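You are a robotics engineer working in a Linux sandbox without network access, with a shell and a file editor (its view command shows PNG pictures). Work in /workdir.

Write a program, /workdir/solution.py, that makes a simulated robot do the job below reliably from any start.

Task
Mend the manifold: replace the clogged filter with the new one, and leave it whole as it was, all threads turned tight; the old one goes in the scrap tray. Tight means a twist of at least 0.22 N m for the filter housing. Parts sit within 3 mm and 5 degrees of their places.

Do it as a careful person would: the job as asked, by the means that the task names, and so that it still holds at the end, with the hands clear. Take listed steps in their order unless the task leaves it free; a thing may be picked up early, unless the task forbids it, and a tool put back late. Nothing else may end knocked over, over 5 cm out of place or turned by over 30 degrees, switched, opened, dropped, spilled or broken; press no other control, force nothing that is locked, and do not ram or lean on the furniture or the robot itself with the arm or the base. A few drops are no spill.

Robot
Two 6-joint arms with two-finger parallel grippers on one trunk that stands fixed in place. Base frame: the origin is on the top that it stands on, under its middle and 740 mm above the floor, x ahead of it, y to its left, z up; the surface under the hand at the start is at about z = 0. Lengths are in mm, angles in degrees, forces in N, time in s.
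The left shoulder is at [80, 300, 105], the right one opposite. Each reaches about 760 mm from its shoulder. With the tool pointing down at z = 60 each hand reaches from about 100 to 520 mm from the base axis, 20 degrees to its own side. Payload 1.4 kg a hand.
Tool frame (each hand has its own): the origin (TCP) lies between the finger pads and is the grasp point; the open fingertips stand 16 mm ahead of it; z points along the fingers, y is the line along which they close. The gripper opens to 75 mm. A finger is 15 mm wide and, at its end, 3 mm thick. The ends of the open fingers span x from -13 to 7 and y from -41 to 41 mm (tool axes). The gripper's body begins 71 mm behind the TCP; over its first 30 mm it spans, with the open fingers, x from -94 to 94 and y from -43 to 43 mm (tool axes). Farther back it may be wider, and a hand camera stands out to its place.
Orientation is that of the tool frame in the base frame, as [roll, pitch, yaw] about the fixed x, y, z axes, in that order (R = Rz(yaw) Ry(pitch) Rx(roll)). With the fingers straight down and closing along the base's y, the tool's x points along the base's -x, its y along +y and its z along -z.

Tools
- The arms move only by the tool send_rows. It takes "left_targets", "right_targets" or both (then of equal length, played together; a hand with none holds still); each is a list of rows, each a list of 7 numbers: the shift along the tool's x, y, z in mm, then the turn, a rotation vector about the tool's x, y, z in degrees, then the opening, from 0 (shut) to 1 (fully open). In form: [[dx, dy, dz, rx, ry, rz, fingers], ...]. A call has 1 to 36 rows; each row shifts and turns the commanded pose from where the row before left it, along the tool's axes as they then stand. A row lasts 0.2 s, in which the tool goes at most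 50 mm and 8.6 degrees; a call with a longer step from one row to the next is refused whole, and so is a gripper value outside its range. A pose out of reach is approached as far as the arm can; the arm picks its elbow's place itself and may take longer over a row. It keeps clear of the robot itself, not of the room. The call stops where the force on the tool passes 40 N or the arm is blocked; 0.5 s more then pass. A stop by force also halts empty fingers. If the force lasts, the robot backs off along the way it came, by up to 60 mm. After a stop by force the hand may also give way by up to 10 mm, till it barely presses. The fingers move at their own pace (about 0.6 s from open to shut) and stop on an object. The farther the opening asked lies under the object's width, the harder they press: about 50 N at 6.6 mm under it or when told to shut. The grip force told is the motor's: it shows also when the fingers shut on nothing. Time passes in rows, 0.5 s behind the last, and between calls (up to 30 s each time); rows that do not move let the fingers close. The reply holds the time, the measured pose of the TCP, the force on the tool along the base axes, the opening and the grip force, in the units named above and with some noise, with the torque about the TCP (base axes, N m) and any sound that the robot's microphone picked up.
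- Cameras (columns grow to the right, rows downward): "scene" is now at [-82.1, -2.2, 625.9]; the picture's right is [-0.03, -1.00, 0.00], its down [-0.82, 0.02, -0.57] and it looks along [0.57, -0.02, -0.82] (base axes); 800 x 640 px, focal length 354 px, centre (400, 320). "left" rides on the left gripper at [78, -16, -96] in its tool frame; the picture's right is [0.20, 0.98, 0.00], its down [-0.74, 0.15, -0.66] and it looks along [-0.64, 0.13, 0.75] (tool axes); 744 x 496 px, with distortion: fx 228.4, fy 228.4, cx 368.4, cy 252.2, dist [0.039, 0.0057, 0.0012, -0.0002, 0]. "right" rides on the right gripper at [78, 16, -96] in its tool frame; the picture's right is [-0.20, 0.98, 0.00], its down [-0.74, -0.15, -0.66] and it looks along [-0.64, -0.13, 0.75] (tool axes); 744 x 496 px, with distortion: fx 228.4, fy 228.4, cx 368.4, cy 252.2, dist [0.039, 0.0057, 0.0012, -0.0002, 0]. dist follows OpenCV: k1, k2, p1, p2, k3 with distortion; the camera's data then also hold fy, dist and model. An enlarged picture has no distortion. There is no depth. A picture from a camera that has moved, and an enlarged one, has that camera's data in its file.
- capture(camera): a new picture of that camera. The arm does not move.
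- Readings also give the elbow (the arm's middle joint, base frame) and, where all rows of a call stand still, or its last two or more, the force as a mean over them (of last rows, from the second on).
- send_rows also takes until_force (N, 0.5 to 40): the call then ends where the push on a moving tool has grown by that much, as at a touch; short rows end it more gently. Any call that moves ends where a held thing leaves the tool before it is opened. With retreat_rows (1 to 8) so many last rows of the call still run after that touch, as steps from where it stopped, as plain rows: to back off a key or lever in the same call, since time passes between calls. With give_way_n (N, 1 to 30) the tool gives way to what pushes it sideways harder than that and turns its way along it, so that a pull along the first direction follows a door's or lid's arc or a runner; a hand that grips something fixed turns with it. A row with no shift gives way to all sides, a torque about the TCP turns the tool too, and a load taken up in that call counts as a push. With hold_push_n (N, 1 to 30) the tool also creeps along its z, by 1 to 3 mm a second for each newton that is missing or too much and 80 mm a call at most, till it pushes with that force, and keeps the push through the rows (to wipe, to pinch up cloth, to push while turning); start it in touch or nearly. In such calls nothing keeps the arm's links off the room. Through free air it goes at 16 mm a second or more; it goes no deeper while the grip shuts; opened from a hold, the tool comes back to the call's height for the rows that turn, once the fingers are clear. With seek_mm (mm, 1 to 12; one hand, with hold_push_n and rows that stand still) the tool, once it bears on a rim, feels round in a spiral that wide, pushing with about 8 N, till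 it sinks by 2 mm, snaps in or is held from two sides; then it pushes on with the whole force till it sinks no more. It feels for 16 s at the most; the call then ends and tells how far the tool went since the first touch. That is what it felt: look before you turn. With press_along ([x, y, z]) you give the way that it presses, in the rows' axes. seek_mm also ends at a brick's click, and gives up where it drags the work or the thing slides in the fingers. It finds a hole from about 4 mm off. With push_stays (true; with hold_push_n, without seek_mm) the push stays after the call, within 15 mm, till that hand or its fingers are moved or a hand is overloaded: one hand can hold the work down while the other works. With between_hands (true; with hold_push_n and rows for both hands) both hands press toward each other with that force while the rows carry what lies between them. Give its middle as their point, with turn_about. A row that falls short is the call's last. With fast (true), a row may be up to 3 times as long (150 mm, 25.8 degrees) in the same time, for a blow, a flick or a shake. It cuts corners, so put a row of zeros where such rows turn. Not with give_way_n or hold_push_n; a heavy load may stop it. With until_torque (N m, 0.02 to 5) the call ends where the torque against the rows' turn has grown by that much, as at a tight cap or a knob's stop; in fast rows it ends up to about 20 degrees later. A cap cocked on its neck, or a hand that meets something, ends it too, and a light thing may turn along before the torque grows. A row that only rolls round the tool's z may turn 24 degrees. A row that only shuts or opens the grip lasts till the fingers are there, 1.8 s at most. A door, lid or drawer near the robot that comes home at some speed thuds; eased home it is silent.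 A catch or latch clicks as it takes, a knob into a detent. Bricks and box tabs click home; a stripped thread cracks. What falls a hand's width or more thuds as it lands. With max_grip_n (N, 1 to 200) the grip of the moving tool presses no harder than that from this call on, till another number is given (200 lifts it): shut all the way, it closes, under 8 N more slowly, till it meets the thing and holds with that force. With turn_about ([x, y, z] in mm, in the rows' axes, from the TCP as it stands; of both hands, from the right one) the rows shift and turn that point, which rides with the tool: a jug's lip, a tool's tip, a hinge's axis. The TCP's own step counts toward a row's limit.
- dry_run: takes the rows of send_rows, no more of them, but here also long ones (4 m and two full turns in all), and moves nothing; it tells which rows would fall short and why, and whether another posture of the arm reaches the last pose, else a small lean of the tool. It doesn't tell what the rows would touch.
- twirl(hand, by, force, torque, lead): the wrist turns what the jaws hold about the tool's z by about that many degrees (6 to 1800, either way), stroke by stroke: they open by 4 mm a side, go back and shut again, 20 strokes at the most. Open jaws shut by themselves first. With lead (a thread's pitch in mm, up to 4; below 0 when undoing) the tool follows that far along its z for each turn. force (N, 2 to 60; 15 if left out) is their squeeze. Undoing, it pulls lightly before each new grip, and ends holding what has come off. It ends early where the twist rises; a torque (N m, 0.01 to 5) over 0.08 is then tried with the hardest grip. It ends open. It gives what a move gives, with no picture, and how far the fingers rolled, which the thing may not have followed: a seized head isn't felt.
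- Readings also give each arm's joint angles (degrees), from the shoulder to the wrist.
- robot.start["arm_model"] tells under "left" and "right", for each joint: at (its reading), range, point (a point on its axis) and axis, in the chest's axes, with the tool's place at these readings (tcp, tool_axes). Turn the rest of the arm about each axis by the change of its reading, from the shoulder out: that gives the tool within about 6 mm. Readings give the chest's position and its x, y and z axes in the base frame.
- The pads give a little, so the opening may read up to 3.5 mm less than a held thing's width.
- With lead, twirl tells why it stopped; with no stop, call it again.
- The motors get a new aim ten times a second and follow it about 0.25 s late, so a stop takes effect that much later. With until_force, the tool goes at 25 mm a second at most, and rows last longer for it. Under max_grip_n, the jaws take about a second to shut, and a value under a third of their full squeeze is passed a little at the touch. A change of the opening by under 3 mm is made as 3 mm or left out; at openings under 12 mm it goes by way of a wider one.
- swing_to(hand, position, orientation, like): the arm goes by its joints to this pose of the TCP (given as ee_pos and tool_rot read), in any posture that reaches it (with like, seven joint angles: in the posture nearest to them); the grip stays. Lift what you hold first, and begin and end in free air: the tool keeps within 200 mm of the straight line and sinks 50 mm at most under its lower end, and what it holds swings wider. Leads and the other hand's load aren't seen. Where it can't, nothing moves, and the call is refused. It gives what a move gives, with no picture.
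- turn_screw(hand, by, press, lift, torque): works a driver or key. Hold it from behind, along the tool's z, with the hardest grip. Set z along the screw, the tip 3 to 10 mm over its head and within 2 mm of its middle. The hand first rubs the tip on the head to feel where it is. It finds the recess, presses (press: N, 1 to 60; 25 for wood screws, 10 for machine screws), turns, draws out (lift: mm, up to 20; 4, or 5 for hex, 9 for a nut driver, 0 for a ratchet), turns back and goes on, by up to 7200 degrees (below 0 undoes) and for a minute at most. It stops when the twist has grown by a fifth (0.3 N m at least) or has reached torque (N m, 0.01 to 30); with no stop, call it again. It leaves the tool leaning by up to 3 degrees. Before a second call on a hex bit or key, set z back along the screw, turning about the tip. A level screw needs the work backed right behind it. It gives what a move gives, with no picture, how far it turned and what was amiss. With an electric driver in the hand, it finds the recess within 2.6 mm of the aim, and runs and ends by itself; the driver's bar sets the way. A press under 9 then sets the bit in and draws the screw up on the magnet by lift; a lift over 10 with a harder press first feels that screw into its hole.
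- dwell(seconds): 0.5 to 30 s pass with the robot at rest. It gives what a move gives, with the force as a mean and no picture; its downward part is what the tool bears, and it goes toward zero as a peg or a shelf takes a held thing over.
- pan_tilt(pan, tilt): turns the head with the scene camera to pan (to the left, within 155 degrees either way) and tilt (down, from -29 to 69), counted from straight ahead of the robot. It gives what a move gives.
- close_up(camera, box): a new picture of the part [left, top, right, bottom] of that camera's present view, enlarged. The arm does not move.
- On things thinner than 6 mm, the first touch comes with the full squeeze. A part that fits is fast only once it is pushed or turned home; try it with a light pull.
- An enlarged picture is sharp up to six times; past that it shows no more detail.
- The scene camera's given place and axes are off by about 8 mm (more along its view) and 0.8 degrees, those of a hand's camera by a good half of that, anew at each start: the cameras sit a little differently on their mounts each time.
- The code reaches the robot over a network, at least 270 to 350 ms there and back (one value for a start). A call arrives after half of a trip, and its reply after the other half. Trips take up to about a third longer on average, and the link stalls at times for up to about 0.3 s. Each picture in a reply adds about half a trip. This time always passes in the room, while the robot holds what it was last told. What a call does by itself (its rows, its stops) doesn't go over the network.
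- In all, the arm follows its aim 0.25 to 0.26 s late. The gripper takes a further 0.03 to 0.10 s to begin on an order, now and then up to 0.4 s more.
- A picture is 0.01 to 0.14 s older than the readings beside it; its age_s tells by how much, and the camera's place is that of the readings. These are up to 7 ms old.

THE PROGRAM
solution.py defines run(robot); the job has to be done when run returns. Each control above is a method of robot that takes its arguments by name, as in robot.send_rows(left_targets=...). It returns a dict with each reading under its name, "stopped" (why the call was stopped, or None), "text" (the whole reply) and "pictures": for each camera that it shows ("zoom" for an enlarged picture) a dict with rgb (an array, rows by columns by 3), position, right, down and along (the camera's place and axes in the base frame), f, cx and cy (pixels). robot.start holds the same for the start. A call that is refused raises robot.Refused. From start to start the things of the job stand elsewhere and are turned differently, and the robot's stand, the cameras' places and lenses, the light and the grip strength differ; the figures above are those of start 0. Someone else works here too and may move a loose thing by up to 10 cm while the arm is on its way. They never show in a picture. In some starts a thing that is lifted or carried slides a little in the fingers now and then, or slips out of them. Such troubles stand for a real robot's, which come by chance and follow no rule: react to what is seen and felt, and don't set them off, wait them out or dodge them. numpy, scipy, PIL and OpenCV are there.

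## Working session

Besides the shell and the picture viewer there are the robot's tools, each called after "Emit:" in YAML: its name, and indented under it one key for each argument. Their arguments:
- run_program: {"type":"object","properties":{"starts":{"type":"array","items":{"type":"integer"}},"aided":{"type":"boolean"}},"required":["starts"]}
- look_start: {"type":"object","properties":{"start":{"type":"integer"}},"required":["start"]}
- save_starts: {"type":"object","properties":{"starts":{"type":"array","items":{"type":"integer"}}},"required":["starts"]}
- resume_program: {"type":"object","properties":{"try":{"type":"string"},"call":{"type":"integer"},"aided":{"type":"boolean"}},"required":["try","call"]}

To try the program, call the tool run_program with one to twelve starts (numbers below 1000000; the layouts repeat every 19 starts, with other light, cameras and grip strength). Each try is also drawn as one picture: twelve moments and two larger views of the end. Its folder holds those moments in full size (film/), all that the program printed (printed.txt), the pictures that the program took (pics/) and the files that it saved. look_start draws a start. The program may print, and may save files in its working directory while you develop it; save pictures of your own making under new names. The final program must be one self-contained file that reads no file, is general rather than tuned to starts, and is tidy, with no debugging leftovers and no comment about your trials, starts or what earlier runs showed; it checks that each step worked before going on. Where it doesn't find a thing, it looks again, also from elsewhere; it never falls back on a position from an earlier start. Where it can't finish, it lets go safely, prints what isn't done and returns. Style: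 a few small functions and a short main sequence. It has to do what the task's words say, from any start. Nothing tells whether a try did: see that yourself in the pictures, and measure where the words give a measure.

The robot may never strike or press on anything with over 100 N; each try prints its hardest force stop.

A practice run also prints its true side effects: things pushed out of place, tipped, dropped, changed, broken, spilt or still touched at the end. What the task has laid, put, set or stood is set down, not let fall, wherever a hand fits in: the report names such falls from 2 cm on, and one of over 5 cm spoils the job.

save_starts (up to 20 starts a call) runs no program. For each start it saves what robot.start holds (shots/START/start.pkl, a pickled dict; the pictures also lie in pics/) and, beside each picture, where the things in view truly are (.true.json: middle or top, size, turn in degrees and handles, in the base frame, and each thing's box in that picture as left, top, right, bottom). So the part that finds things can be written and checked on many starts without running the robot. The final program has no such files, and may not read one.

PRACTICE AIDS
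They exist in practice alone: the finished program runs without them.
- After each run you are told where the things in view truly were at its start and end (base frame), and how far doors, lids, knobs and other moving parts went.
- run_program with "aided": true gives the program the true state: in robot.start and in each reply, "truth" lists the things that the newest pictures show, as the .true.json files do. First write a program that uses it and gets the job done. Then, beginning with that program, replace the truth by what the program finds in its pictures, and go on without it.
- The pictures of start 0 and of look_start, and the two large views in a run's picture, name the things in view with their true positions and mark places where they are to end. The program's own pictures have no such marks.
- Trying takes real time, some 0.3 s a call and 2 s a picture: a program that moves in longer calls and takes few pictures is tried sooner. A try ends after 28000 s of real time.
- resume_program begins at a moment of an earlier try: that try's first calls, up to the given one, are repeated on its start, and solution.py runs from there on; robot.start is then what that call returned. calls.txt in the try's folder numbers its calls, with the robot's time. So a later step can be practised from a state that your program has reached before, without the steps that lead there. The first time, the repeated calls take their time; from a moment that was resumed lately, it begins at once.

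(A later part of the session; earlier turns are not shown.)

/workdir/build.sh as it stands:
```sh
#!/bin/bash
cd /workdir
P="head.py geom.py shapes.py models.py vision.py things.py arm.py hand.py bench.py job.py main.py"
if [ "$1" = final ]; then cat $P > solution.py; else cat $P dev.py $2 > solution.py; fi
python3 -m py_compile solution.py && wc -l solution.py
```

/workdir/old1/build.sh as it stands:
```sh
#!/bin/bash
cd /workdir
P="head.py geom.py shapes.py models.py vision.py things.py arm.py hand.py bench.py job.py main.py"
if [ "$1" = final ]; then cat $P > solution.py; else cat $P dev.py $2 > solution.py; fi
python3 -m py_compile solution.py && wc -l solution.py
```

```bash
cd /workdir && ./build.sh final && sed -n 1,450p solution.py
```

```text
1276 solution.py
"""Changes the manifold's filter: housing off, stopper and old filter out, new filter and stopper in, housing on.

Before each step the head camera finds all things anew, and the step follows from what sits on the manifold.
A step is guided and checked with the hand's camera, by fitting the parts' outlines to its pictures.
The main sequence is at the end of the file.
"""
from contextlib import suppress
from itertools import product
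from operator import itemgetter

import cv2
import numpy as np
from scipy.ndimage import distance_transform_edt, maximum_filter
from scipy.optimize import least_squares
from scipy.spatial import ConvexHull
from scipy.spatial.transform import Rotation

# ---------------------------------------------------------------- poses (4 x 4, mm and degrees)

UP = np.array([0., 0., 1.])


def pose(at=(0, 0, 0), turn=(0, 0, 0)):
    T = np.eye(4)
    T[:3, :3], T[:3, 3] = Rotation.from_rotvec(np.array(turn, float), degrees=True).as_matrix(), at
    return T


def attitude(azimuth, lean):
    """The turn that leans z toward azimuth."""
    return pose(turn=azimuth * UP) @ pose(turn=(0, lean, 0))


def apply(T, points):
    return np.asarray(points, float) @ T[:3, :3].T + T[:3, 3]


def rotvec(T):
    return Rotation.from_matrix(T[:3, :3]).as_rotvec(degrees=True)


def nudged(T, shift=(0, 0, 0), turn=(0, 0, 0), about=None):
    """T turned about a point (its own origin by default) and shifted, along the base axes."""
    about = T[:3, 3] if about is None else about
    return pose(about + shift, turn) @ pose(-about) @ T


def swing(a, b):
    """The shortest turn that takes the unit vector a to b."""
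    axis = np.cross(a, b)
    return axis * np.degrees(np.arctan2(norm(axis), a @ b)) / max(norm(axis), 1e-9)


def heading(v):
    return np.degrees(np.arctan2(v[1], v[0]))


inv, norm, first = np.linalg.inv, np.linalg.norm, itemgetter(0)


def camera_pose(picture):
    T = pose(picture["position"])
    T[:3, :3] = Rotation.from_matrix(np.transpose([picture[key] for key in ("right", "down", "along")])).as_matrix()
    return T


def squared(grip):
    """A round part's pose in the tool's frame, spun about its axis so that its y is nearest the tool's."""
    return grip @ pose(turn=(heading(grip[1, :3]) - 90) * UP)

# ---------------------------------------------------------------- shapes
# A model is a list of convex solids (points, tint). The tint weighs red, green and blue so that the solid
# stands out from its surroundings; METAL takes any edge, and None marks a solid that only hides others.

BLUE, YELLOW, RED, ORANGE, OLIVE = (-1, 0, 1), (1, 0, -1), (1, -1, 0), (.2, .8, -1), (-.25, 1.25, -1)
DARK, METAL = (-.4, -.4, -.4), (0, 0, 0)


def turned(tint, *profile):
    """A solid of revolution about z through the given (radius, height) pairs."""
    a = np.linspace(0, 2 * np.pi, 36, endpoint=False)
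    return np.concatenate([np.c_[r * np.cos(a), r * np.sin(a), 0 * a + z] for r, z in profile]), tint


def rim(radius, height, tint=METAL):
    return turned(tint, (radius, height), (radius, height + 0.1))


def boxed(tint, *levels):
    """A solid through rectangles (x from, x to, y from, y to, height)."""
    return np.array([(x, y, z) for x0, x1, y0, y1, z in levels for x in (x0, x1) for y in (y0, y1)], float), tint


def placed(model, T):
    return [(apply(T, points), tint) for points, tint in model]


def cover(model):
    return [(points, None) for points, _ in model]


def corners(model):
    return np.concatenate([points for points, _ in model])


def middle(model):
    points = corners([solid for solid in model if solid[1] is not None])
    return (points.min(0) + points.max(0)) / 2


def faces(points):
    """The planes that bound a solid: outward normals and offsets."""
    planes = ConvexHull(points).equations
    return planes[:, :3], planes[:, 3]


def walls(model):
    return [faces(points) for points, _ in model]


def clearance(points, solids):
    """About how near points come to solids that are given by their walls; below 0 inside."""
    return min([np.inf] + [(points @ normals.T + offsets).max(-1).min() for normals, offsets in solids])


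def fingers(width):
    """The two fingertips, and the rest of the fingers as covers, in the tool's frame."""
    return [solid for y, k in ((-width / 2, -1), (width / 2, 1)) for solid in (
        boxed(DARK, (-7, 4, y, y + 2.9 * k, 16), (-24.5, 4.3, y, y + 6.3 * k, -4)),
        boxed(None, (-25, 5, y - 0.5 * k, y + 7 * k, -2), (-25, 20, y, y + 30 * k, -60)))]


FITTING = [turned(YELLOW, (9.5, 45), (9.5, 53.4)), turned(YELLOW, (6.2, 53.4), (6.2, 69.1))]
BOLT = [turned(YELLOW, (4.4, 12), (4.4, 17))]
BODY = [boxed(BLUE, (-79.8, 79.8, -59.3, 59.3, 1), (-79.8, 79.8, -59.3, 59.3, 11.7)),
        boxed(METAL, (-44.5, 44.5, -30.8, 30.8, 11.7), (-44.5, 44.5, -30.8, 30.8, 50.2)),
        *(solid for k in (-90, 90) for solid in placed(FITTING, pose((0, 0, 31), (0, k, 0)))),
        *(solid for x in (-62.6, 62.6) for y in (-42.4, 42.4) for solid in placed(BOLT, pose((x, y, 0))))]
POST = [turned(METAL, (18.7, 50.5), (18.7, 65.5)), turned(METAL, (8.6, 65.5), (8.6, 112), (3.9, 121))]
SHELL = [turned(DARK, (24.8, 0), (24.8, 15), (23.4, 18)), turned(DARK, (23.4, 15), (23.4, 60)),
         turned(DARK, (23.4, 58), (24.8, 60), (24.8, 98.6), (22.1, 104))]
PLUG = [turned(ORANGE, (7.2, 0), (9, 3), (9, 9)), turned(ORANGE, (13.3, 9), (13.3, 20.4), (12.8, 21)),
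        rim(7.2, 0), rim(13.2, 9), rim(13, 20.9)]
BASIN = [boxed(RED, *((-x, x, -y, y, z) for x, y in ((75, 50), (72, 57), (65, 60)) for z in (1, 30)))]

# ---------------------------------------------------------------- seeing

SURE, GOOD = 0.45, 0.6  # how well a model fits a picture: enough to go by, and enough to stop looking
CELL = 4.
TABLE = np.moveaxis(np.mgrid[20:540:CELL, -500:500:CELL, 0:1][..., 0], 0, -1)


class View:
    """A picture with its camera, which may be moved from its given place."""

    def __init__(self, picture, moved=np.eye(4)):
        self.rgb = picture["rgb"].astype(np.float32)
        self.eye = apply(moved, picture["position"])
        self.axes = np.array([picture["right"], picture["down"], picture["along"]]) @ moved[:3, :3].T
        self.f, self.centre = picture["f"], np.array([picture["cx"], picture["cy"]]) - 0.5
        self.bulge = picture.get("dist", (0, 0))[:2]
        self.size = np.array(self.rgb.shape[1::-1])
        self.smooth = {}

    def stretch(self, xy):
        r2 = np.minimum((xy ** 2).sum(-1, keepdims=True), 5)
        return 1 + self.bulge[0] * r2 + self.bulge[1] * r2 ** 2

    def depth(self, point):
        return max((point - self.eye) @ self.axes[2], 50)

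    def project(self, points):
        d = (points - self.eye) @ self.axes.T
        xy = d[..., :2] / np.maximum(d[..., 2:], 5)
        return self.centre + self.f * xy * self.stretch(xy)

    def ray(self, uv):
        """The step along the sight line of a pixel that leads 1 mm deeper."""
        xy = flat = (uv - self.centre) / self.f
        for _ in range(6):
            xy = flat / self.stretch(xy)
        return np.append(xy, 1) @ self.axes

    def box(self, points, margin):
        """The part of the picture, at least a sixth as wide, that holds points with a margin (mm) around them."""
        uv = self.project(points).clip(0, self.size)
        span = np.ptp(uv, axis=0) + 2 * margin * self.f / self.depth(points.mean(0))
        size = self.size * np.clip((span / self.size).max(), 1 / 6, 1)
        corner = ((uv.min(0) + uv.max(0) - size) / 2).clip(0, self.size - size)
        return [int(c) for c in (*corner, *(corner + size))]

    def hues(self, height=0.):
        """The table seen from above, at a height: red and blue against green, and brightness, less the bare table's."""
        uv = self.project(TABLE + height * UP).astype(np.float32)
        red, green, blue = np.moveaxis(np.log(10 + cv2.remap(self.rgb, uv, None, cv2.INTER_LINEAR)), -1, 0)
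        hues = np.stack([red - green, blue - green, green], -1)
        shown = ((uv > 1) & (uv < self.size - 2)).all(-1)
        return np.where(shown[..., None], hues - np.median(hues[shown | ~shown.any()], 0), 5)

    def bare(self):
        """Where the table, seen from above, has its own colour, in light or in shade."""
        hues = cv2.medianBlur(self.hues().astype(np.float32), 5)
        return (norm(hues[..., :2], axis=-1) < 0.09) & (np.abs(hues[..., 2] + 0.25) < 0.75)

    def contrast(self, uv, normals, tints, blur):
        """By how much the inner side of an outline at uv has more of its tint than the outer side."""
        if blur not in self.smooth:
            self.smooth[blur] = cv2.GaussianBlur(self.rgb, (0, 0), 0.7 * blur)
        inner, outer = (cv2.remap(self.smooth[blur], (uv + s * blur * normals).astype(np.float32), None,
                                  cv2.INTER_LINEAR, borderMode=cv2.BORDER_REPLICATE) for s in (-1, 1))
        hue = (np.log((inner + 10) / (outer + 10)) * tints).sum(-1)
        step = 160 * norm(inner - outer, axis=-1) / ((inner + outer).mean(-1) + 40)
        return step * np.where(tints.any(-1), np.tanh(hue / 0.15), 0.5)


def crossed(eye, spots, points):
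    """Where the sight lines to spots enter a solid, as a share of the way there (infinite if they miss it)."""
    normals, offsets = faces(points)
    rate = (spots - eye) @ normals.T + 1e-9
    crossing = -(normals @ eye + offsets + 0.3) / rate
    entry = np.where(rate < 0, crossing, 0).max(1)
    return np.where(entry < np.where(rate > 0, crossing, np.inf).min(1), entry, np.inf)


def outline(view, solids, spacing):
    """Points, outward normals in the picture and tints along the visible outlines of solids."""
    found, owners = [], []
    for i, (points, tint) in enumerate(solids):
        if tint is not None:
            uv = view.project(points)
            ring = cv2.convexHull(uv.astype(np.float32), returnPoints=False)[:, 0]
            ring = np.append(ring, ring[0])
            sides = np.diff(uv[ring], axis=0)
            lengths = norm(sides, axis=1) + 1e-9
            run = np.append(0, np.cumsum(lengths))
            at = np.arange(spacing / 2, min(run[-1], 6000), spacing)
            normals = (sides[:, ::-1] * [1, -1] / lengths[:, None])[np.searchsorted(run, at) - 1]
            spots = np.stack([np.interp(at, run, c) for c in points[ring].T], 1)
            found.append(np.c_[spots, normals, np.tile(tint, (len(at), 1))])
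            owners += [i] * len(at)
    spots, normals, tints = np.split(np.concatenate(found), [3, 5], axis=1)
    pixels = view.project(spots)
    seen = ((pixels > 4) & (pixels < view.size - 5)).all(1)
    for i, (points, tint) in enumerate(solids):
        rest = seen & (np.array(owners) != i)
        blends = (tints[rest] == tint).all(1) & (tint != METAL)
        seen[rest] = crossed(view.eye, spots[rest], points) >= np.where(blends, np.inf, 1)
    return spots[seen], normals[seen], tints[seen]


def edges(view, spots, normals, tints, reach):
    """For each outline point, the nearest clear edge along its normal: pixel, offset and weight."""
    offsets, uv = np.linspace(-reach, reach, 25), view.project(spots)
    strength = view.contrast(uv[:, None] + offsets[:, None] * normals[:, None], normals[:, None], tints[:, None],
                             max(1, round(reach / 6)))
    before, peak, after = strength[:, :-2], strength[:, 1:-1], strength[:, 2:]
    weight = np.tanh(peak / 15) * (peak > np.maximum(before, after).clip(0))
    offset = offsets[1:-1] + (after - before) / np.maximum(2 * peak - before - after, 1e-3) * reach / 24
    best = np.arange(len(uv)), (weight * np.abs(peak) ** 0.3 * np.exp(-2 * (offsets[1:-1] / reach) ** 2)).argmax(1)
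    offset = offset[best].clip(-reach, reach)
    return uv + offset[:, None] * normals, offset, weight[best]


def slide(view, model, T, doubt, covers, bands):
    """How well a model's outline can lie on edges when it is shifted across the view by up to doubt, and that pose.

    The strip along the outline is split into bands; with many, only sharp edges count, and a shadow's do not.
    """
    about = apply(T, middle(model))
    depth, uv = view.depth(about), view.project(about)
    scale = view.f / depth
    spots, normals, tints = outline(view, placed(model, T) + covers, max(2, 3.5 * scale))
    line, blur = np.linspace(-doubt, doubt, 31) * scale, doubt * scale / 15 / bands
    shifts = np.stack(np.meshgrid(line, line), -1).reshape(-1, 2)
    if len(spots) < 6:
        return 0, T
    pixels, across = view.project(spots) + shifts[:, None], 1.5 * blur * normals
    strength = np.max([view.contrast(pixels + (k - bands // 2) * across, normals, tints, max(1, round(blur)))
                       for k in range(bands)], 0)
    nearness = 1 - 0.15 * (norm(shifts, axis=1) / line[-1]) ** 2
    scores = nearness * np.tanh(strength / (27 - 2 * bands)).sum(1) / (len(spots) + 5)
    return scores.max(), nudged(T, depth * (view.ray(uv + shifts[scores.argmax()]) - view.ray(uv)))


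def refine(view, model, guess, doubt, lean, covers):
    """The share of a model's outline that lies on edges once it is drawn onto them, and that pose."""
    T, centre = guess, middle(model)
    scale = view.f / view.depth(apply(T, centre))
    spacing = np.clip(1.5 * scale, 2, 6)
    fewest = norm(np.ptp(corners(model), axis=0)) * scale / spacing
    for reach in np.maximum(doubt * np.array([1, .7, .4, .25, .12, 0, 0]) * scale, 2.5):
        spots, normals, tints = outline(view, placed(model, T) + covers, spacing)
        if len(spots) < 12:
            return 0, guess
        about = apply(T, centre)
        targets, offset, weight = edges(view, spots, normals, tints, reach)

        def misfit(x):
            move = nudged(np.eye(4), x[:3], x[3:], about)
            gap = ((view.project(apply(move, spots)) - targets) * normals).sum(1) / (0.25 * reach)
            return np.r_[weight * gap / np.sqrt(1 + np.abs(gap)) / (1 + gap ** 2) ** 0.2,
                         (apply(move, about) - apply(guess, centre)) / 8, 2 * rotvec(move @ T @ inv(guess)) / lean]

        x = least_squares(misfit, np.zeros(6), max_nfev=12, ftol=1e-3).x
        T = nudged(T, x[:3], x[3:], about)
    return weight @ np.exp(-(offset / max(1.8, 0.45 * scale)) ** 4) / max(len(spots), fewest), T


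def fit(view, model, guesses, doubt, lean=5., covers=()):
    """How well a model shows in a picture (0 to 1) and its pose there.

    doubt (mm) and lean (degrees) tell how far off the guesses may be; covers are solids that may hide it.
    """
    covers, centre, starts, best = list(covers), middle(model), [], (0, guesses[0])
    for T in guesses:
        sight = apply(T, centre) - view.eye
        depths = (0,) if doubt < 0.07 * norm(sight) else (0, -0.5 * doubt, 0.5 * doubt)
        starts += [nudged(T, deeper * sight / norm(sight)) for deeper in depths]
    for bands, reach in ((1, 8), (5, 4)):
        if best[0] < GOOD:
            tries = sorted((slide(view, model, T, doubt, covers, bands) for T in starts), key=first, reverse=True)
            tries = [refine(view, model, T, min(doubt, reach), lean, covers) for _, T in tries[:3 + len(guesses) // 6]]
            best = max(best, *tries, key=first)
    if doubt < 20:
        return best
    guesses = [best[1]] + [nudged(T, apply(best[1] - T, centre)) for T in guesses]
    return max(best, fit(view, model, guesses, doubt / 3, lean, covers), key=first)


# ---------------------------------------------------------------- the things

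PITCH, THREAD = 1.5, 6.  # the housing's thread: mm a turn, and in all


class Mishap(Exception):
    """A step did not go as meant; it may be tried again after a new look."""


class Stuck(Exception):
    """The job cannot be finished."""


class Thing:
    """Something on the table: its model, its hue (as in View.hues), the size of that colour, and its last seen pose.

    sure: how well its model has to fit a place for it to be found there.
    """
    sure = GOOD

    def __init__(self, name, model, hue, size):
        self.name, self.model, self.hue, self.size, self.pose = name, model, np.array(hue), size, None

    def rests(self):
        """The attitudes in which it is looked for."""
        return [attitude(azimuth, 0) for azimuth in range(0, 180, 15)]

    def foot(self, T):
        """With the thing at T, the point under its middle and as low as its lowest."""
        return np.array([*apply(T, middle(self.model))[:2], corners(placed(self.model, T))[:, 2].min()])

    def rest_at(self, spot, T):
        return nudged(T, spot - self.foot(T))

    def settle(self, T, eye):
        """Takes the pose T, as seen from eye; what is nearly flat on the table is taken to be so."""
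        axis, centre = T[:3, 2], apply(T, middle(self.model))
        level = UP * np.sign(axis[2]) if abs(axis[2]) > 0.7 else axis * (1, 1, 0) / norm(axis[:2])
        if axis @ level > 0.98:
            T = nudged(T, turn=swing(axis, level), about=centre)
        foot = self.foot(T)[2]
        self.pose = nudged(T, (centre - eye) / (eye - centre)[2] * (foot - np.clip(foot, 0, 8))) if foot < 25 else T


class Part(Thing):
    """A round part, its foot at its origin, that belongs on the manifold.

    seat: the height of its foot there; stops: heights at which it is lined up on its way down;
    hold, bite: the height on its axis that is gripped, and how far ahead of the TCP; squeeze: the grip in N;
    leans: the angles from upright at which it may be let go on the table, the best first.
    """
    leans = 0, 90

    def __init__(self, name, model, hue, size, seat, stops, hold, bite, squeeze):
        super().__init__(name, model, hue, size)
        self.seat, self.stops, self.hold, self.bite, self.squeeze = seat, stops, hold, bite, squeeze
        self.width, self.length = np.ptp(corners(model), axis=0)[1:]
        self.askew = False

    def rests(self):
        return [pose()] + [attitude(azimuth, lean) for lean, step in ((90, 12), (60, 24), (120, 24))
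                           for azimuth in range(0, 360, step)]

    def upright(self):
        return self.pose[2, 2] > 0.9


class Stopper(Part):
    leans = 0, 20, 45, 90, 105

    def __init__(self):
        super().__init__("stopper", PLUG, (0.75, -0.65, -0.3), 26,
                         seat=127, stops=(150, 142), hold=22, bite=9, squeeze=20)

    def rests(self):
        tipped = [attitude(azimuth, lean) for lean in (56, 90) for azimuth in range(0, 360, 24)]
        return [pose(), attitude(0, 180), *tipped]


class Filter(Part):
    """A filter looks alike from both ends: the upper or the far end counts as its top at first, and stays so."""

    def __init__(self, name, ends, mesh, hue, size):
        model = [turned(ends, (13.5, 0), (13.5, 9)), turned(mesh, (13, 9), (13, 61)),
                 turned(ends, (13.5, 61), (13.5, 70)), rim(9.4, 0, DARK), rim(9.4, 69.9, DARK)]
        super().__init__(name, model, hue, size, seat=66, stops=(130,), hold=56, bite=5, squeeze=20)

    def settle(self, T, eye):
        top = UP if abs(T[2, 2]) > 0.7 else (1, 0, 0) if self.pose is None else self.pose[:3, 2] - (0.1, 0, 0)
        super().settle(T if T[:3, 2] @ top > 0 else T @ pose(self.length * UP, (0, 180, 0)), eye)


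class Housing(Part):
    """The housing; slack is how far it is screwed out (mm), as counted from the strokes."""

    def __init__(self):
        super().__init__("housing", SHELL, (-0.03, 0.07, -1.1), 55,
                         seat=52, stops=(160, 76), hold=72, bite=0, squeeze=200)
        self.slack, self.tight = 0., True

    def screw(self, slack, tight=False):
        self.seat += np.clip(slack, 0, THREAD) - np.clip(self.slack, 0, THREAD)
        self.slack, self.tight = slack, tight


class Manifold(Thing):
    """The manifold with the parts that sit on it."""
    sure = SURE

    def __init__(self, *stack):
        super().__init__("manifold", None, (-0.24, 0.13, -0.6), 110)
        self.carry(stack)

    def seat(self, part):
        return self.pose @ pose(part.seat * UP)

    def carry(self, stack):
        self.stack = list(stack)
        self.model = BODY + POST + [solid for part in self.stack for solid in placed(part.model, pose(part.seat * UP))]

    def lose(self, part):
```

```bash
cd /workdir && sed -n 451,880p solution.py
```

```text
        self.carry([other for other in self.stack if other is not part])


# ---------------------------------------------------------------- arms and hands

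POLE = (-10, 0, 0), (-30, 0, 400)  # it carries the head
GRIPPER = [(x, k * y, z) for xs, y, z in (((-94, -60, -20, 20, 60, 94), 40, -75), ((-45, 0, 45, 94), 35, -112),
                                          ((-45, 45), 45, -160), ((-45, 45), 45, -210)) for x in xs for k in (-1, 0, 1)]


def tool(azimuth, tilt):
    """The tool pointing down, its fingertips swung out toward azimuth by tilt; the camera is on the other side."""
    return attitude(azimuth, 180 - tilt)


def hull(width):
    """Points in the tool's frame that have to stay clear: the four fingertip corners at an opening of width,
    the rest of the fingers, the camera's line of sight and the gripper."""
    jaws = ((-7, 4), 3, 16), ((-28, -10, 8), 7, -8), ((-52, -20, 15), 12, -31)
    points = [(x, k * (width / 2 + y), z) for xs, y, z in jaws for x in xs for k in (-1, 1)]
    return points + [(26, 0, -28), (48, 0, -56)] + GRIPPER


def distance(points, a, b):
    """How near points come to the line from a to b."""
    along = np.subtract(b, a)
    shares = np.clip((points - a) @ along / (along @ along), 0, 1)
    return norm(points - a - np.outer(shares, along), axis=1).min()


def rows_between(A, B, pace):
    """The rows that it takes from A to B, at pace mm and at 7.5 degrees a row."""
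    return max(norm(B[:3, 3] - A[:3, 3]) / pace, norm(rotvec(inv(A) @ B)) / 7.5)


class Arm:
    """The joints of one arm; their turns count from the angles at the start.

    home: the pose in which it waits, out of the head's view; other_arm: the other one's upper arm while that waits.
    """

    def __init__(self, start, side):
        model, moving = start["arm_model"][side], [0, 1, 3, 4, 5, 6]
        zero, limits, self.axes, points = (
            np.array(model[key], float)[moving] for key in ("at", "range", "axis", "point"))
        limits[2] = 20, 142  # the elbow is neither stretched out nor folded onto the upper arm
        self.limits, self.points = limits.T - zero, points + start["chest position"]
        self.tool = pose(np.add(model["tcp"], start["chest position"]))
        self.tool[:3, :3] = np.transpose(model["tool_axes"])
        self.base = self.points[0] * [1, 1, 0]
        self.outward = np.sign(self.base[1])
        self.home = self.post(35 * self.outward, 245, 220)
        self.other_arm = self.forward(self.joints(self.home))[2][1:3] * [1, -1, 1]

    def forward(self, turns):
        """The tool's pose, the joints' axes and their places."""
        T, lines = np.eye(4), []
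        for axis, point, turn in zip(self.axes, self.points, turns):
            lines.append((T[:3, :3] @ axis, apply(T, point)))
            T = T @ nudged(np.eye(4), turn=turn * axis, about=point)
        return T @ self.tool, *np.swapaxes(lines, 0, 1)

    def joints(self, T):
        """The turns that bring the tool nearest to T."""
        turns = np.array([heading(T[:3, 3] - self.base) * self.axes[0, 2], 0, 0, 0, 0, 0])
        for _ in range(20):
            now, axes, points = self.forward(turns)
            gap = np.r_[T[:3, 3] - now[:3, 3], 3 * rotvec(T @ inv(now))]
            if norm(gap) < 1:
                break
            rates = np.c_[np.radians(np.cross(axes, now[:3, 3] - points)), 3 * axes]
            step = np.linalg.solve(rates @ rates.T + 0.05 * np.eye(6), rates @ gap)
            turns = (turns + step * min(1, 35 / np.abs(step).max())).clip(*self.limits)
        return turns

    def margin(self, T):
        """The room that the arm has with the tool at T: degrees to its limits, or like shares of the mm
        to the robot itself and to its full stretch."""
        turns, points = self.joints(T), apply(T, hull(75))
        now, _, (_, shoulder, elbow, wrist, *_) = self.forward(turns)
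        links = ((self.base, shoulder, 60), (shoulder, elbow, 50), (*POLE, 55), (*self.other_arm, 90))
        body = min(distance(points, a, b) - thick for a, b, thick in links)
        stretch = norm(elbow - shoulder) + norm(wrist - elbow) - norm(wrist - shoulder)
        return min(np.abs(self.limits - turns).min(), body / 2, stretch / 3, 40 - 100 * rows_between(now, T, 10))

    def highest(self, T, rise):
        """T raised by rise, or by as much of it as the arm has room for."""
        least, done = min(5, self.margin(T) - 1), 0
        for step in rise / 2 ** np.arange(6):
            if done < rise and self.margin(nudged(T, (done + step) * UP)) > least:
                done += step
        return nudged(T, done * UP)

    def post(self, azimuth, radius, height, tilt=30):
        """An easy pose: the tool is swung outward from the arm's base."""
        return pose(self.base + apply(pose(turn=azimuth * UP), (radius, 0, height))) @ tool(azimuth, tilt)

    def sweep(self, A, B):
        """Poses, about a row apart, through which the joints take the tool evenly from A to B."""
        ends = self.joints(A), self.joints(B)
        rough = [self.forward(turns)[0] for turns in np.linspace(*ends, 11)]
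        count = 2 + int(11 * max(rows_between(*pair, 36) for pair in zip(rough, rough[1:])))
        return [self.forward(turns)[0] for turns in np.linspace(*ends, count)[1:-1]] + [B]

    def route(self, A, B, level):
        """The way from A to B: the direct sweep, or one by easy poses at a level if that is too low or too tight."""
        line = self.sweep(A, B)
        if all(T[2, 3] > level - 25 and self.margin(T) > 2 for T in line[:-1]):
            return line
        hubs = [self.highest(self.post(heading(away), np.clip(norm(away[:2]), 250, 480), 150), level - 150)
                for away in (A[:3, 3] - self.base, B[:3, 3] - self.base)]
        return self.sweep(A, hubs[0]) + self.sweep(*hubs) + self.sweep(hubs[1], B)


class Hand(Arm):
    """An arm with its gripper and camera. Its poses are in the frame of its own readings.

    aim: the commanded pose; grip: the held part's pose in the tool's frame;
    offset: where it sees things, against where the head does; snags: poses that it failed to get to;
    overreached: how many rows fell short since the commanded pose was last known for sure.
    """

    def __init__(self, robot, side):
        super().__init__(robot.start, side)
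        self.robot, self.side, self.opening, self.held, self.grip = robot, side, 1., None, None
        self.read(robot.start)
        self.aim, self.first_pose, self.camera = self.pose, self.pose, robot.start["pictures"][side]
        self.lens_shift, self.lens_quality, self.offset = np.zeros(3), 0, np.zeros(3)
        self.snags, self.overreached = [], 0

    def read(self, reply):
        at, angles, force, moment, self.width = (
            reply[f"{self.side}_{key}"] for key in ("ee_pos", "tool_rot", "force", "moment", "gripper_width"))
        self.pose = pose(at, Rotation.from_euler("xyz", angles, degrees=True).as_rotvec(degrees=True))
        self.push, self.twist = force[2], moment[2]

    def follow(self, poses, **options):
        """Takes the commanded pose through poses, one a row; tells whether it got to the end."""
        rows, aim = [], self.aim
        for T in poses[:36]:
            step = inv(aim) @ T
            shift, turn = step[:3, 3].round(1), rotvec(step).round(2)
            rows.append([*shift.tolist(), *turn.tolist(), self.opening])
            aim = aim @ pose(shift, turn)
        reply, self.aim = self.robot.send_rows(**{f"{self.side}_targets": rows}, **options), aim
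        return self.finish(reply) and (len(poses) <= 36 or self.follow(poses[36:], **options))

    def finish(self, reply):
        """Takes in a move's reply; tells whether the move went all the way."""
        self.read(reply)
        self.overreached += "out of reach" in reply["text"]
        short = reply["stopped"] or "out of reach" in reply["text"]
        if short:
            self.aim = self.pose
        if self.held and self.width < self.held.width - 8:
            part, self.held = self.held, None
            raise Mishap(f"the {part.name} slipped out of the fingers")
        return not short

    def move(self, *poses, pace=20., **options):
        """Takes the commanded pose straight from one of poses to the next, by at most pace mm a row."""
        return self.follow([nudged(A, share * (B - A)[:3, 3], share * rotvec(B @ inv(A)))
                            for A, B in zip((self.aim, *poses), poses)
                            for share in np.linspace(0, 1, 2 + int(rows_between(A, B, pace)))[1:]], **options)

    def held_up(self, T):
        self.snags.append(T)
        self.move(self.pose)
        raise Mishap(f"the {self.side} hand was held up")

    def travel(self, T, level):
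        """Goes to T: up to a level, across, and down."""
        start, end = (self.highest(P, level - P[2, 3]) for P in (self.aim, T))
        if start[2, 3] > self.aim[2, 3] + 2:
            self.move(start, pace=25)
        across = self.move(*self.route(self.aim, end, level), pace=36)
        if not across or end[2, 3] > T[2, 3] and not self.move(T, pace=25):
            self.held_up(T)

    def swing_home(self):
        """Goes home by the joints, which also makes the commanded pose known for sure."""
        angles = Rotation.from_matrix(self.home[:3, :3]).as_euler("xyz", degrees=True)
        reply = self.robot.swing_to(hand=self.side, position=self.home[:3, 3].tolist(), orientation=angles.tolist(),
                                    like=list(self.robot.start["arm_model"][self.side]["at"]))
        self.aim, self.overreached = self.home, 0
        self.finish(reply)

    def rise(self, by):
        return self.move(nudged(self.aim, by * UP))

    def reach(self, T, within=1.2, pace=20.):
        """Brings the measured pose to T, making up for sag and friction."""
        for _ in range(6):
            shift, turn = T[:3, 3] - self.pose[:3, 3], rotvec(T @ inv(self.pose))
            if max(norm(shift), norm(turn)) < within:
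                return
            went = self.move(nudged(self.aim, shift, turn), pace=pace)
            if norm(((self.aim if went else T) - self.pose)[:3, 3]) > (32 if went else 8):
                self.held_up(T)

    def lower(self, depth):
        """Goes down in steps, by depth at most; tells whether something bears the hand."""
        heights = [np.inf, self.pose[2, 3]]
        while heights[1] - heights[-1] < depth:
            stopped = not self.rise(-4)
            if stopped or heights[-2] - self.pose[2, 3] < 3 and self.push > 4:
                self.rise(0 if stopped else 5)
                return True
            heights.append(self.pose[2, 3])
        return False

    def comes_free(self):
        """Pulls lightly upward; goes back if the hand does not follow."""
        start = self.pose
        for pull in (22, 32, 42):
            self.move(nudged(start, pull * UP))
            risen = self.pose[2, 3] - start[2, 3]
            if risen > 14 and self.push > -15:
                return True
            if self.push < (-10 if risen < 5 else -15):
                break
        self.move(start)
        return False

    def open(self, width=75.):
        self.held, self.opening = None, min(width / 75, 1.)
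        self.move(self.aim)

    def shut_on(self, part):
        self.opening = 0.
        self.move(self.aim, max_grip_n=part.squeeze)
        if not -6 < self.width - part.width < 3:
            raise Mishap(f"the fingers missed the {part.name}")
        self.held = part

    def view(self, points, margin):
        """An enlarged picture of points from this hand's camera; the hand's pose is renewed with it."""
        now = self.pose @ pose(-self.lens_shift) @ inv(self.first_pose)
        box = View(self.camera, now).box(points, margin)
        picture = self.robot.close_up(camera=self.side, box=box)["pictures"]["zoom"]
        self.pose = camera_pose(picture) @ inv(camera_pose(self.camera)) @ self.first_pose
        return View(picture, pose(-self.pose[:3, :3] @ self.lens_shift))

    def calibrate(self):
        """Finds how far the camera sits off its given place, from where it sees the fingertips."""
        model = fingers(self.width)
        view = self.view(apply(self.pose, corners(model[::2])), 15)
        quality, T = fit(view, model, [self.pose], 18, lean=0.1)
        if quality > self.lens_quality:
            self.lens_quality, self.lens_shift = quality, self.lens_shift + (inv(self.pose) @ T)[:3, 3]

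    def see(self, thing, guesses, doubt, view=None, covers=()):
        """The pose of a thing that is expected within doubt of one of guesses, or failing that a little farther off."""
        view = view or self.view(np.concatenate([apply(T, corners(thing.model)) for T in guesses]), doubt + 15)
        covers = [*covers, *placed(cover(fingers(self.width + 2 * bool(self.held))), self.pose)]
        if self.held not in (None, thing):
            covers += placed(cover(self.held.model), self.pose @ self.grip)
        best = 0, None
        for wider in (0, 10, 20) if doubt < 20 else (0, 10):
            if best[0] < GOOD:
                best = max(best, fit(view, thing.model, guesses, doubt + wider, 5 + wider / 2, covers), key=first)
        if best[0] < SURE:
            raise Mishap(f"the {thing.name} is not where it was")
        return best[1]

    def see_held(self, view=None, covers=()):
        """Renews the pose of the held part in the fingers, where it may have slid down."""
        guesses = [nudged(self.pose @ self.grip, -slid * UP) for slid in range(0, 45, 11)]
        T = self.see(self.held, guesses, 5, view, covers)
        self.grip = squared(inv(self.pose) @ T)


# ---------------------------------------------------------------- the bench: finding things and making room


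def blobs(view, thing):
    """Places on the table that have a thing's colour and size, the likeliest first."""
    height = min(thing.size / 2, 12)
    spread = max(0.45 * norm(thing.hue[:2]), 0.08)
    like = np.exp(-(((view.hues(height) - thing.hue) / (spread, spread, 0.7)) ** 2).sum(-1))
    near, around = (cv2.GaussianBlur(like, (0, 0), k * thing.size / CELL) for k in (0.3, 0.9))
    score, apart = near - around, int(1.5 * max(thing.size, 30) / CELL)
    peaks = (score == maximum_filter(score, apart)) & (score > 0.03) & (TABLE[..., 0] > 70)
    return TABLE[peaks][np.argsort(-score[peaks])[:6]]


class Bench:
    """The robot and the things of the job.

    scene: the head's last picture; bare: where it shows empty table; unsure: a part that may have left the manifold.
    """

    def __init__(self, robot):
        self.robot, self.hands = robot, [Hand(robot, "left"), Hand(robot, "right")]
        self.housing, self.stopper = Housing(), Stopper()
        self.old = Filter("old filter", OLIVE, OLIVE, (0.09, -0.24, -0.25), 34)
        self.new = Filter("new filter", BLUE, None, (-0.22, 0.42, -0.1), 20)
        self.old.sure = SURE
        self.manifold = Manifold(self.old, self.stopper, self.housing)
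        self.tray = Thing("scrap tray", BASIN, (0.94, -0.07, -0.6), 130)
        self.scene, self.bare, self.unsure, self.scrapped = None, None, None, False

    def loose(self):
        """The things that are neither on the manifold nor in a hand."""
        away = self.manifold.stack + [hand.held for hand in self.hands]
        return [thing for thing in (self.tray, self.old, self.new, self.stopper, self.housing) if thing not in away]

    def solids(self, *but):
        """All that is known to be on the table, but for some things."""
        things = [thing for thing in (self.manifold, *self.loose()) if thing not in but and thing.pose is not None]
        return [solid for thing in things for solid in placed(thing.model, thing.pose)]

    def headroom(self, points):
        """How high points are over the table, and over the flat things that lie where it is not bare."""
        cells = ((points - TABLE[0, 0])[:, :2] / CELL).astype(int).clip(0, np.array(self.bare.shape) - 1)
        return np.min(points[:, 2] - 24 * ~self.bare[tuple(cells.T)])

    def in_tray(self, part):
        return (np.abs(apply(inv(self.tray.pose) @ part.pose, middle(part.model))) < (65, 50, 45)).all()

    def go_over(self, hand, T):
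        """Takes a hand to T over all things; the other hand makes way first."""
        if rows_between(hand.aim, T, 7.5) < 0.2:
            return
        for other in self.hands:
            if other is not hand and T is not hand.home:
                self.go_over(other, other.home)
        hand.travel(T, self.safe_level(hand, T))

    def safe_level(self, hand, T):
        """The height at which a hand, with what it holds, passes over the things between it and T."""
        lowest = apply(hand.grip, corners(hand.held.model)) if hand.held else 20 * UP
        below = max(np.max(-lowest @ P[2, :3]) for P in (hand.aim, T, hand.home))
        points = corners(self.solids() or BODY)
        bearings = [heading(P[:3, 3] - hand.base) for P in (hand.aim, T)]
        angles = heading((points - hand.base).T)
        near = (angles > min(bearings) - 25) & (angles < max(bearings) + 25)
        return points[near, 2].max(initial=30) + below + 35

    def get_ready(self):
        for hand in self.hands:
            hand.calibrate()
            self.go_over(hand, hand.home)
            hand.calibrate()

    def caught(self, hand):
        """Whether a hand is down at the manifold and cannot lift what it holds."""
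        near = norm(hand.pose[:3, 3] - hand.offset - apply(self.manifold.pose, 130 * UP)) < 60
        return near and not hand.comes_free()

    def clear_hands(self):
        """Takes both hands out of the way; only a part that is off the manifold stays in the fingers."""
        for hand in self.hands:
            if hand.opening == 0 and (hand.held in (None, *self.manifold.stack) or self.caught(hand)):
                hand.open(hand.width + 26)
        for hand in sorted(self.hands, key=lambda hand: abs(hand.pose[1, 3])):
            if hand.overreached < 4:
                self.go_over(hand, hand.home)
            if hand.overreached:
                hand.swing_home()

    def look(self, camera):
        return View(self.robot.capture(camera=camera)["pictures"][camera])

    def views(self, thing):
        """Pictures of the table with their cameras' names: from the head, then from the hands, the nearer one first."""
        yield "scene", self.scene
        for hand in self.hands[::1 if thing.pose is not None and thing.pose[1, 3] > 0 else -1]:
            for azimuth in (-10, -50, 60):
                self.go_over(hand, hand.post(azimuth * hand.outward, 245, 205, tilt=20))
                for camera in ("scene", hand.side):
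                    yield camera, self.look(camera)

    def candidates(self, thing):
        """Enlarged pictures of places where a thing may be, with guesses at its pose; None ends each view's."""
        for camera, view in self.views(thing):
            last = [] if thing.pose is None else [[thing.pose]]
            others = [[thing.rest_at(spot, rest) for rest in thing.rests()] for spot in blobs(view, thing)]
            for guesses in last + others:
                points = np.concatenate([apply(T, corners(thing.model)) for T in guesses])
                yield View(self.robot.close_up(camera=camera, box=view.box(points, 35))["pictures"]["zoom"]), guesses
            yield None, None

    def weight(self, thing, T, zoom):
        """How much a fit at T counts: nothing inside the manifold or off the picture, more where the thing last was."""
        centre, manifold, last = apply(T, middle(thing.model)), self.manifold, thing.pose
        taken = [] if thing is manifold else walls(placed(manifold.model, manifold.pose))
        if clearance(centre, taken) < 4 or np.abs(zoom.project(centre) / zoom.size - 0.5).max() > 0.5:
            return 0
        stayed = last is not None and norm(apply(T - last, middle(thing.model))) < 35 and T[:3, 2] @ last[:3, 2] > 0.95
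        return GOOD / SURE if stayed else 1

    def find(self, thing):
        """Looks for a thing where it last was, then all over the table. Gives the picture that shows it best."""
        best = 0, None, None
        for zoom, guesses in self.candidates(thing):
            if zoom:
                quality, T = fit(zoom, thing.model, guesses, 42, lean=10)
                best = max(best, (quality * self.weight(thing, T, zoom), T, zoom), key=first)
            if best[0] > (GOOD if zoom else thing.sure):
                break
        quality, T, zoom = best
        if quality < min(thing.sure, 0.55):
            raise Stuck(f"the {thing.name} is not to be seen")
        thing.settle(T, zoom.eye)
        return zoom

    def survey(self):
        """Clears the hands and finds all things anew."""
        self.clear_hands()
        self.scene, manifold = self.look("scene"), self.manifold
        self.bare = self.scene.bare()
        manifold.lose(self.unsure)
        zoom = self.find(manifold)
        if self.unsure:
            parts = manifold.stack + [self.unsure] * (self.unsure in self.loose())
            scores = [fit(zoom, part.model, [manifold.seat(part)], 12, 10)[0] for part in parts]
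            manifold.carry(parts[:np.argmax([SURE, *scores])])
        self.unsure = None
        for thing in self.loose():
            if not (self.scrapped and thing is self.old):
                self.find(thing)
        self.scrapped |= self.old in self.loose() and self.in_tray(self.old)

    def free_spots(self, part, hand):
        """Bare places on the table, easy to reach for a hand and clear of the other things, the best first."""
        bare = self.bare.copy()
        for points, _ in self.solids(part):
            cells = (points[:, 1::-1] - TABLE[0, 0, 1::-1]) / CELL
            bare &= cv2.fillConvexPoly(np.ones(bare.shape, np.uint8), cv2.convexHull(cells.astype(np.int32)), 0) > 0
```

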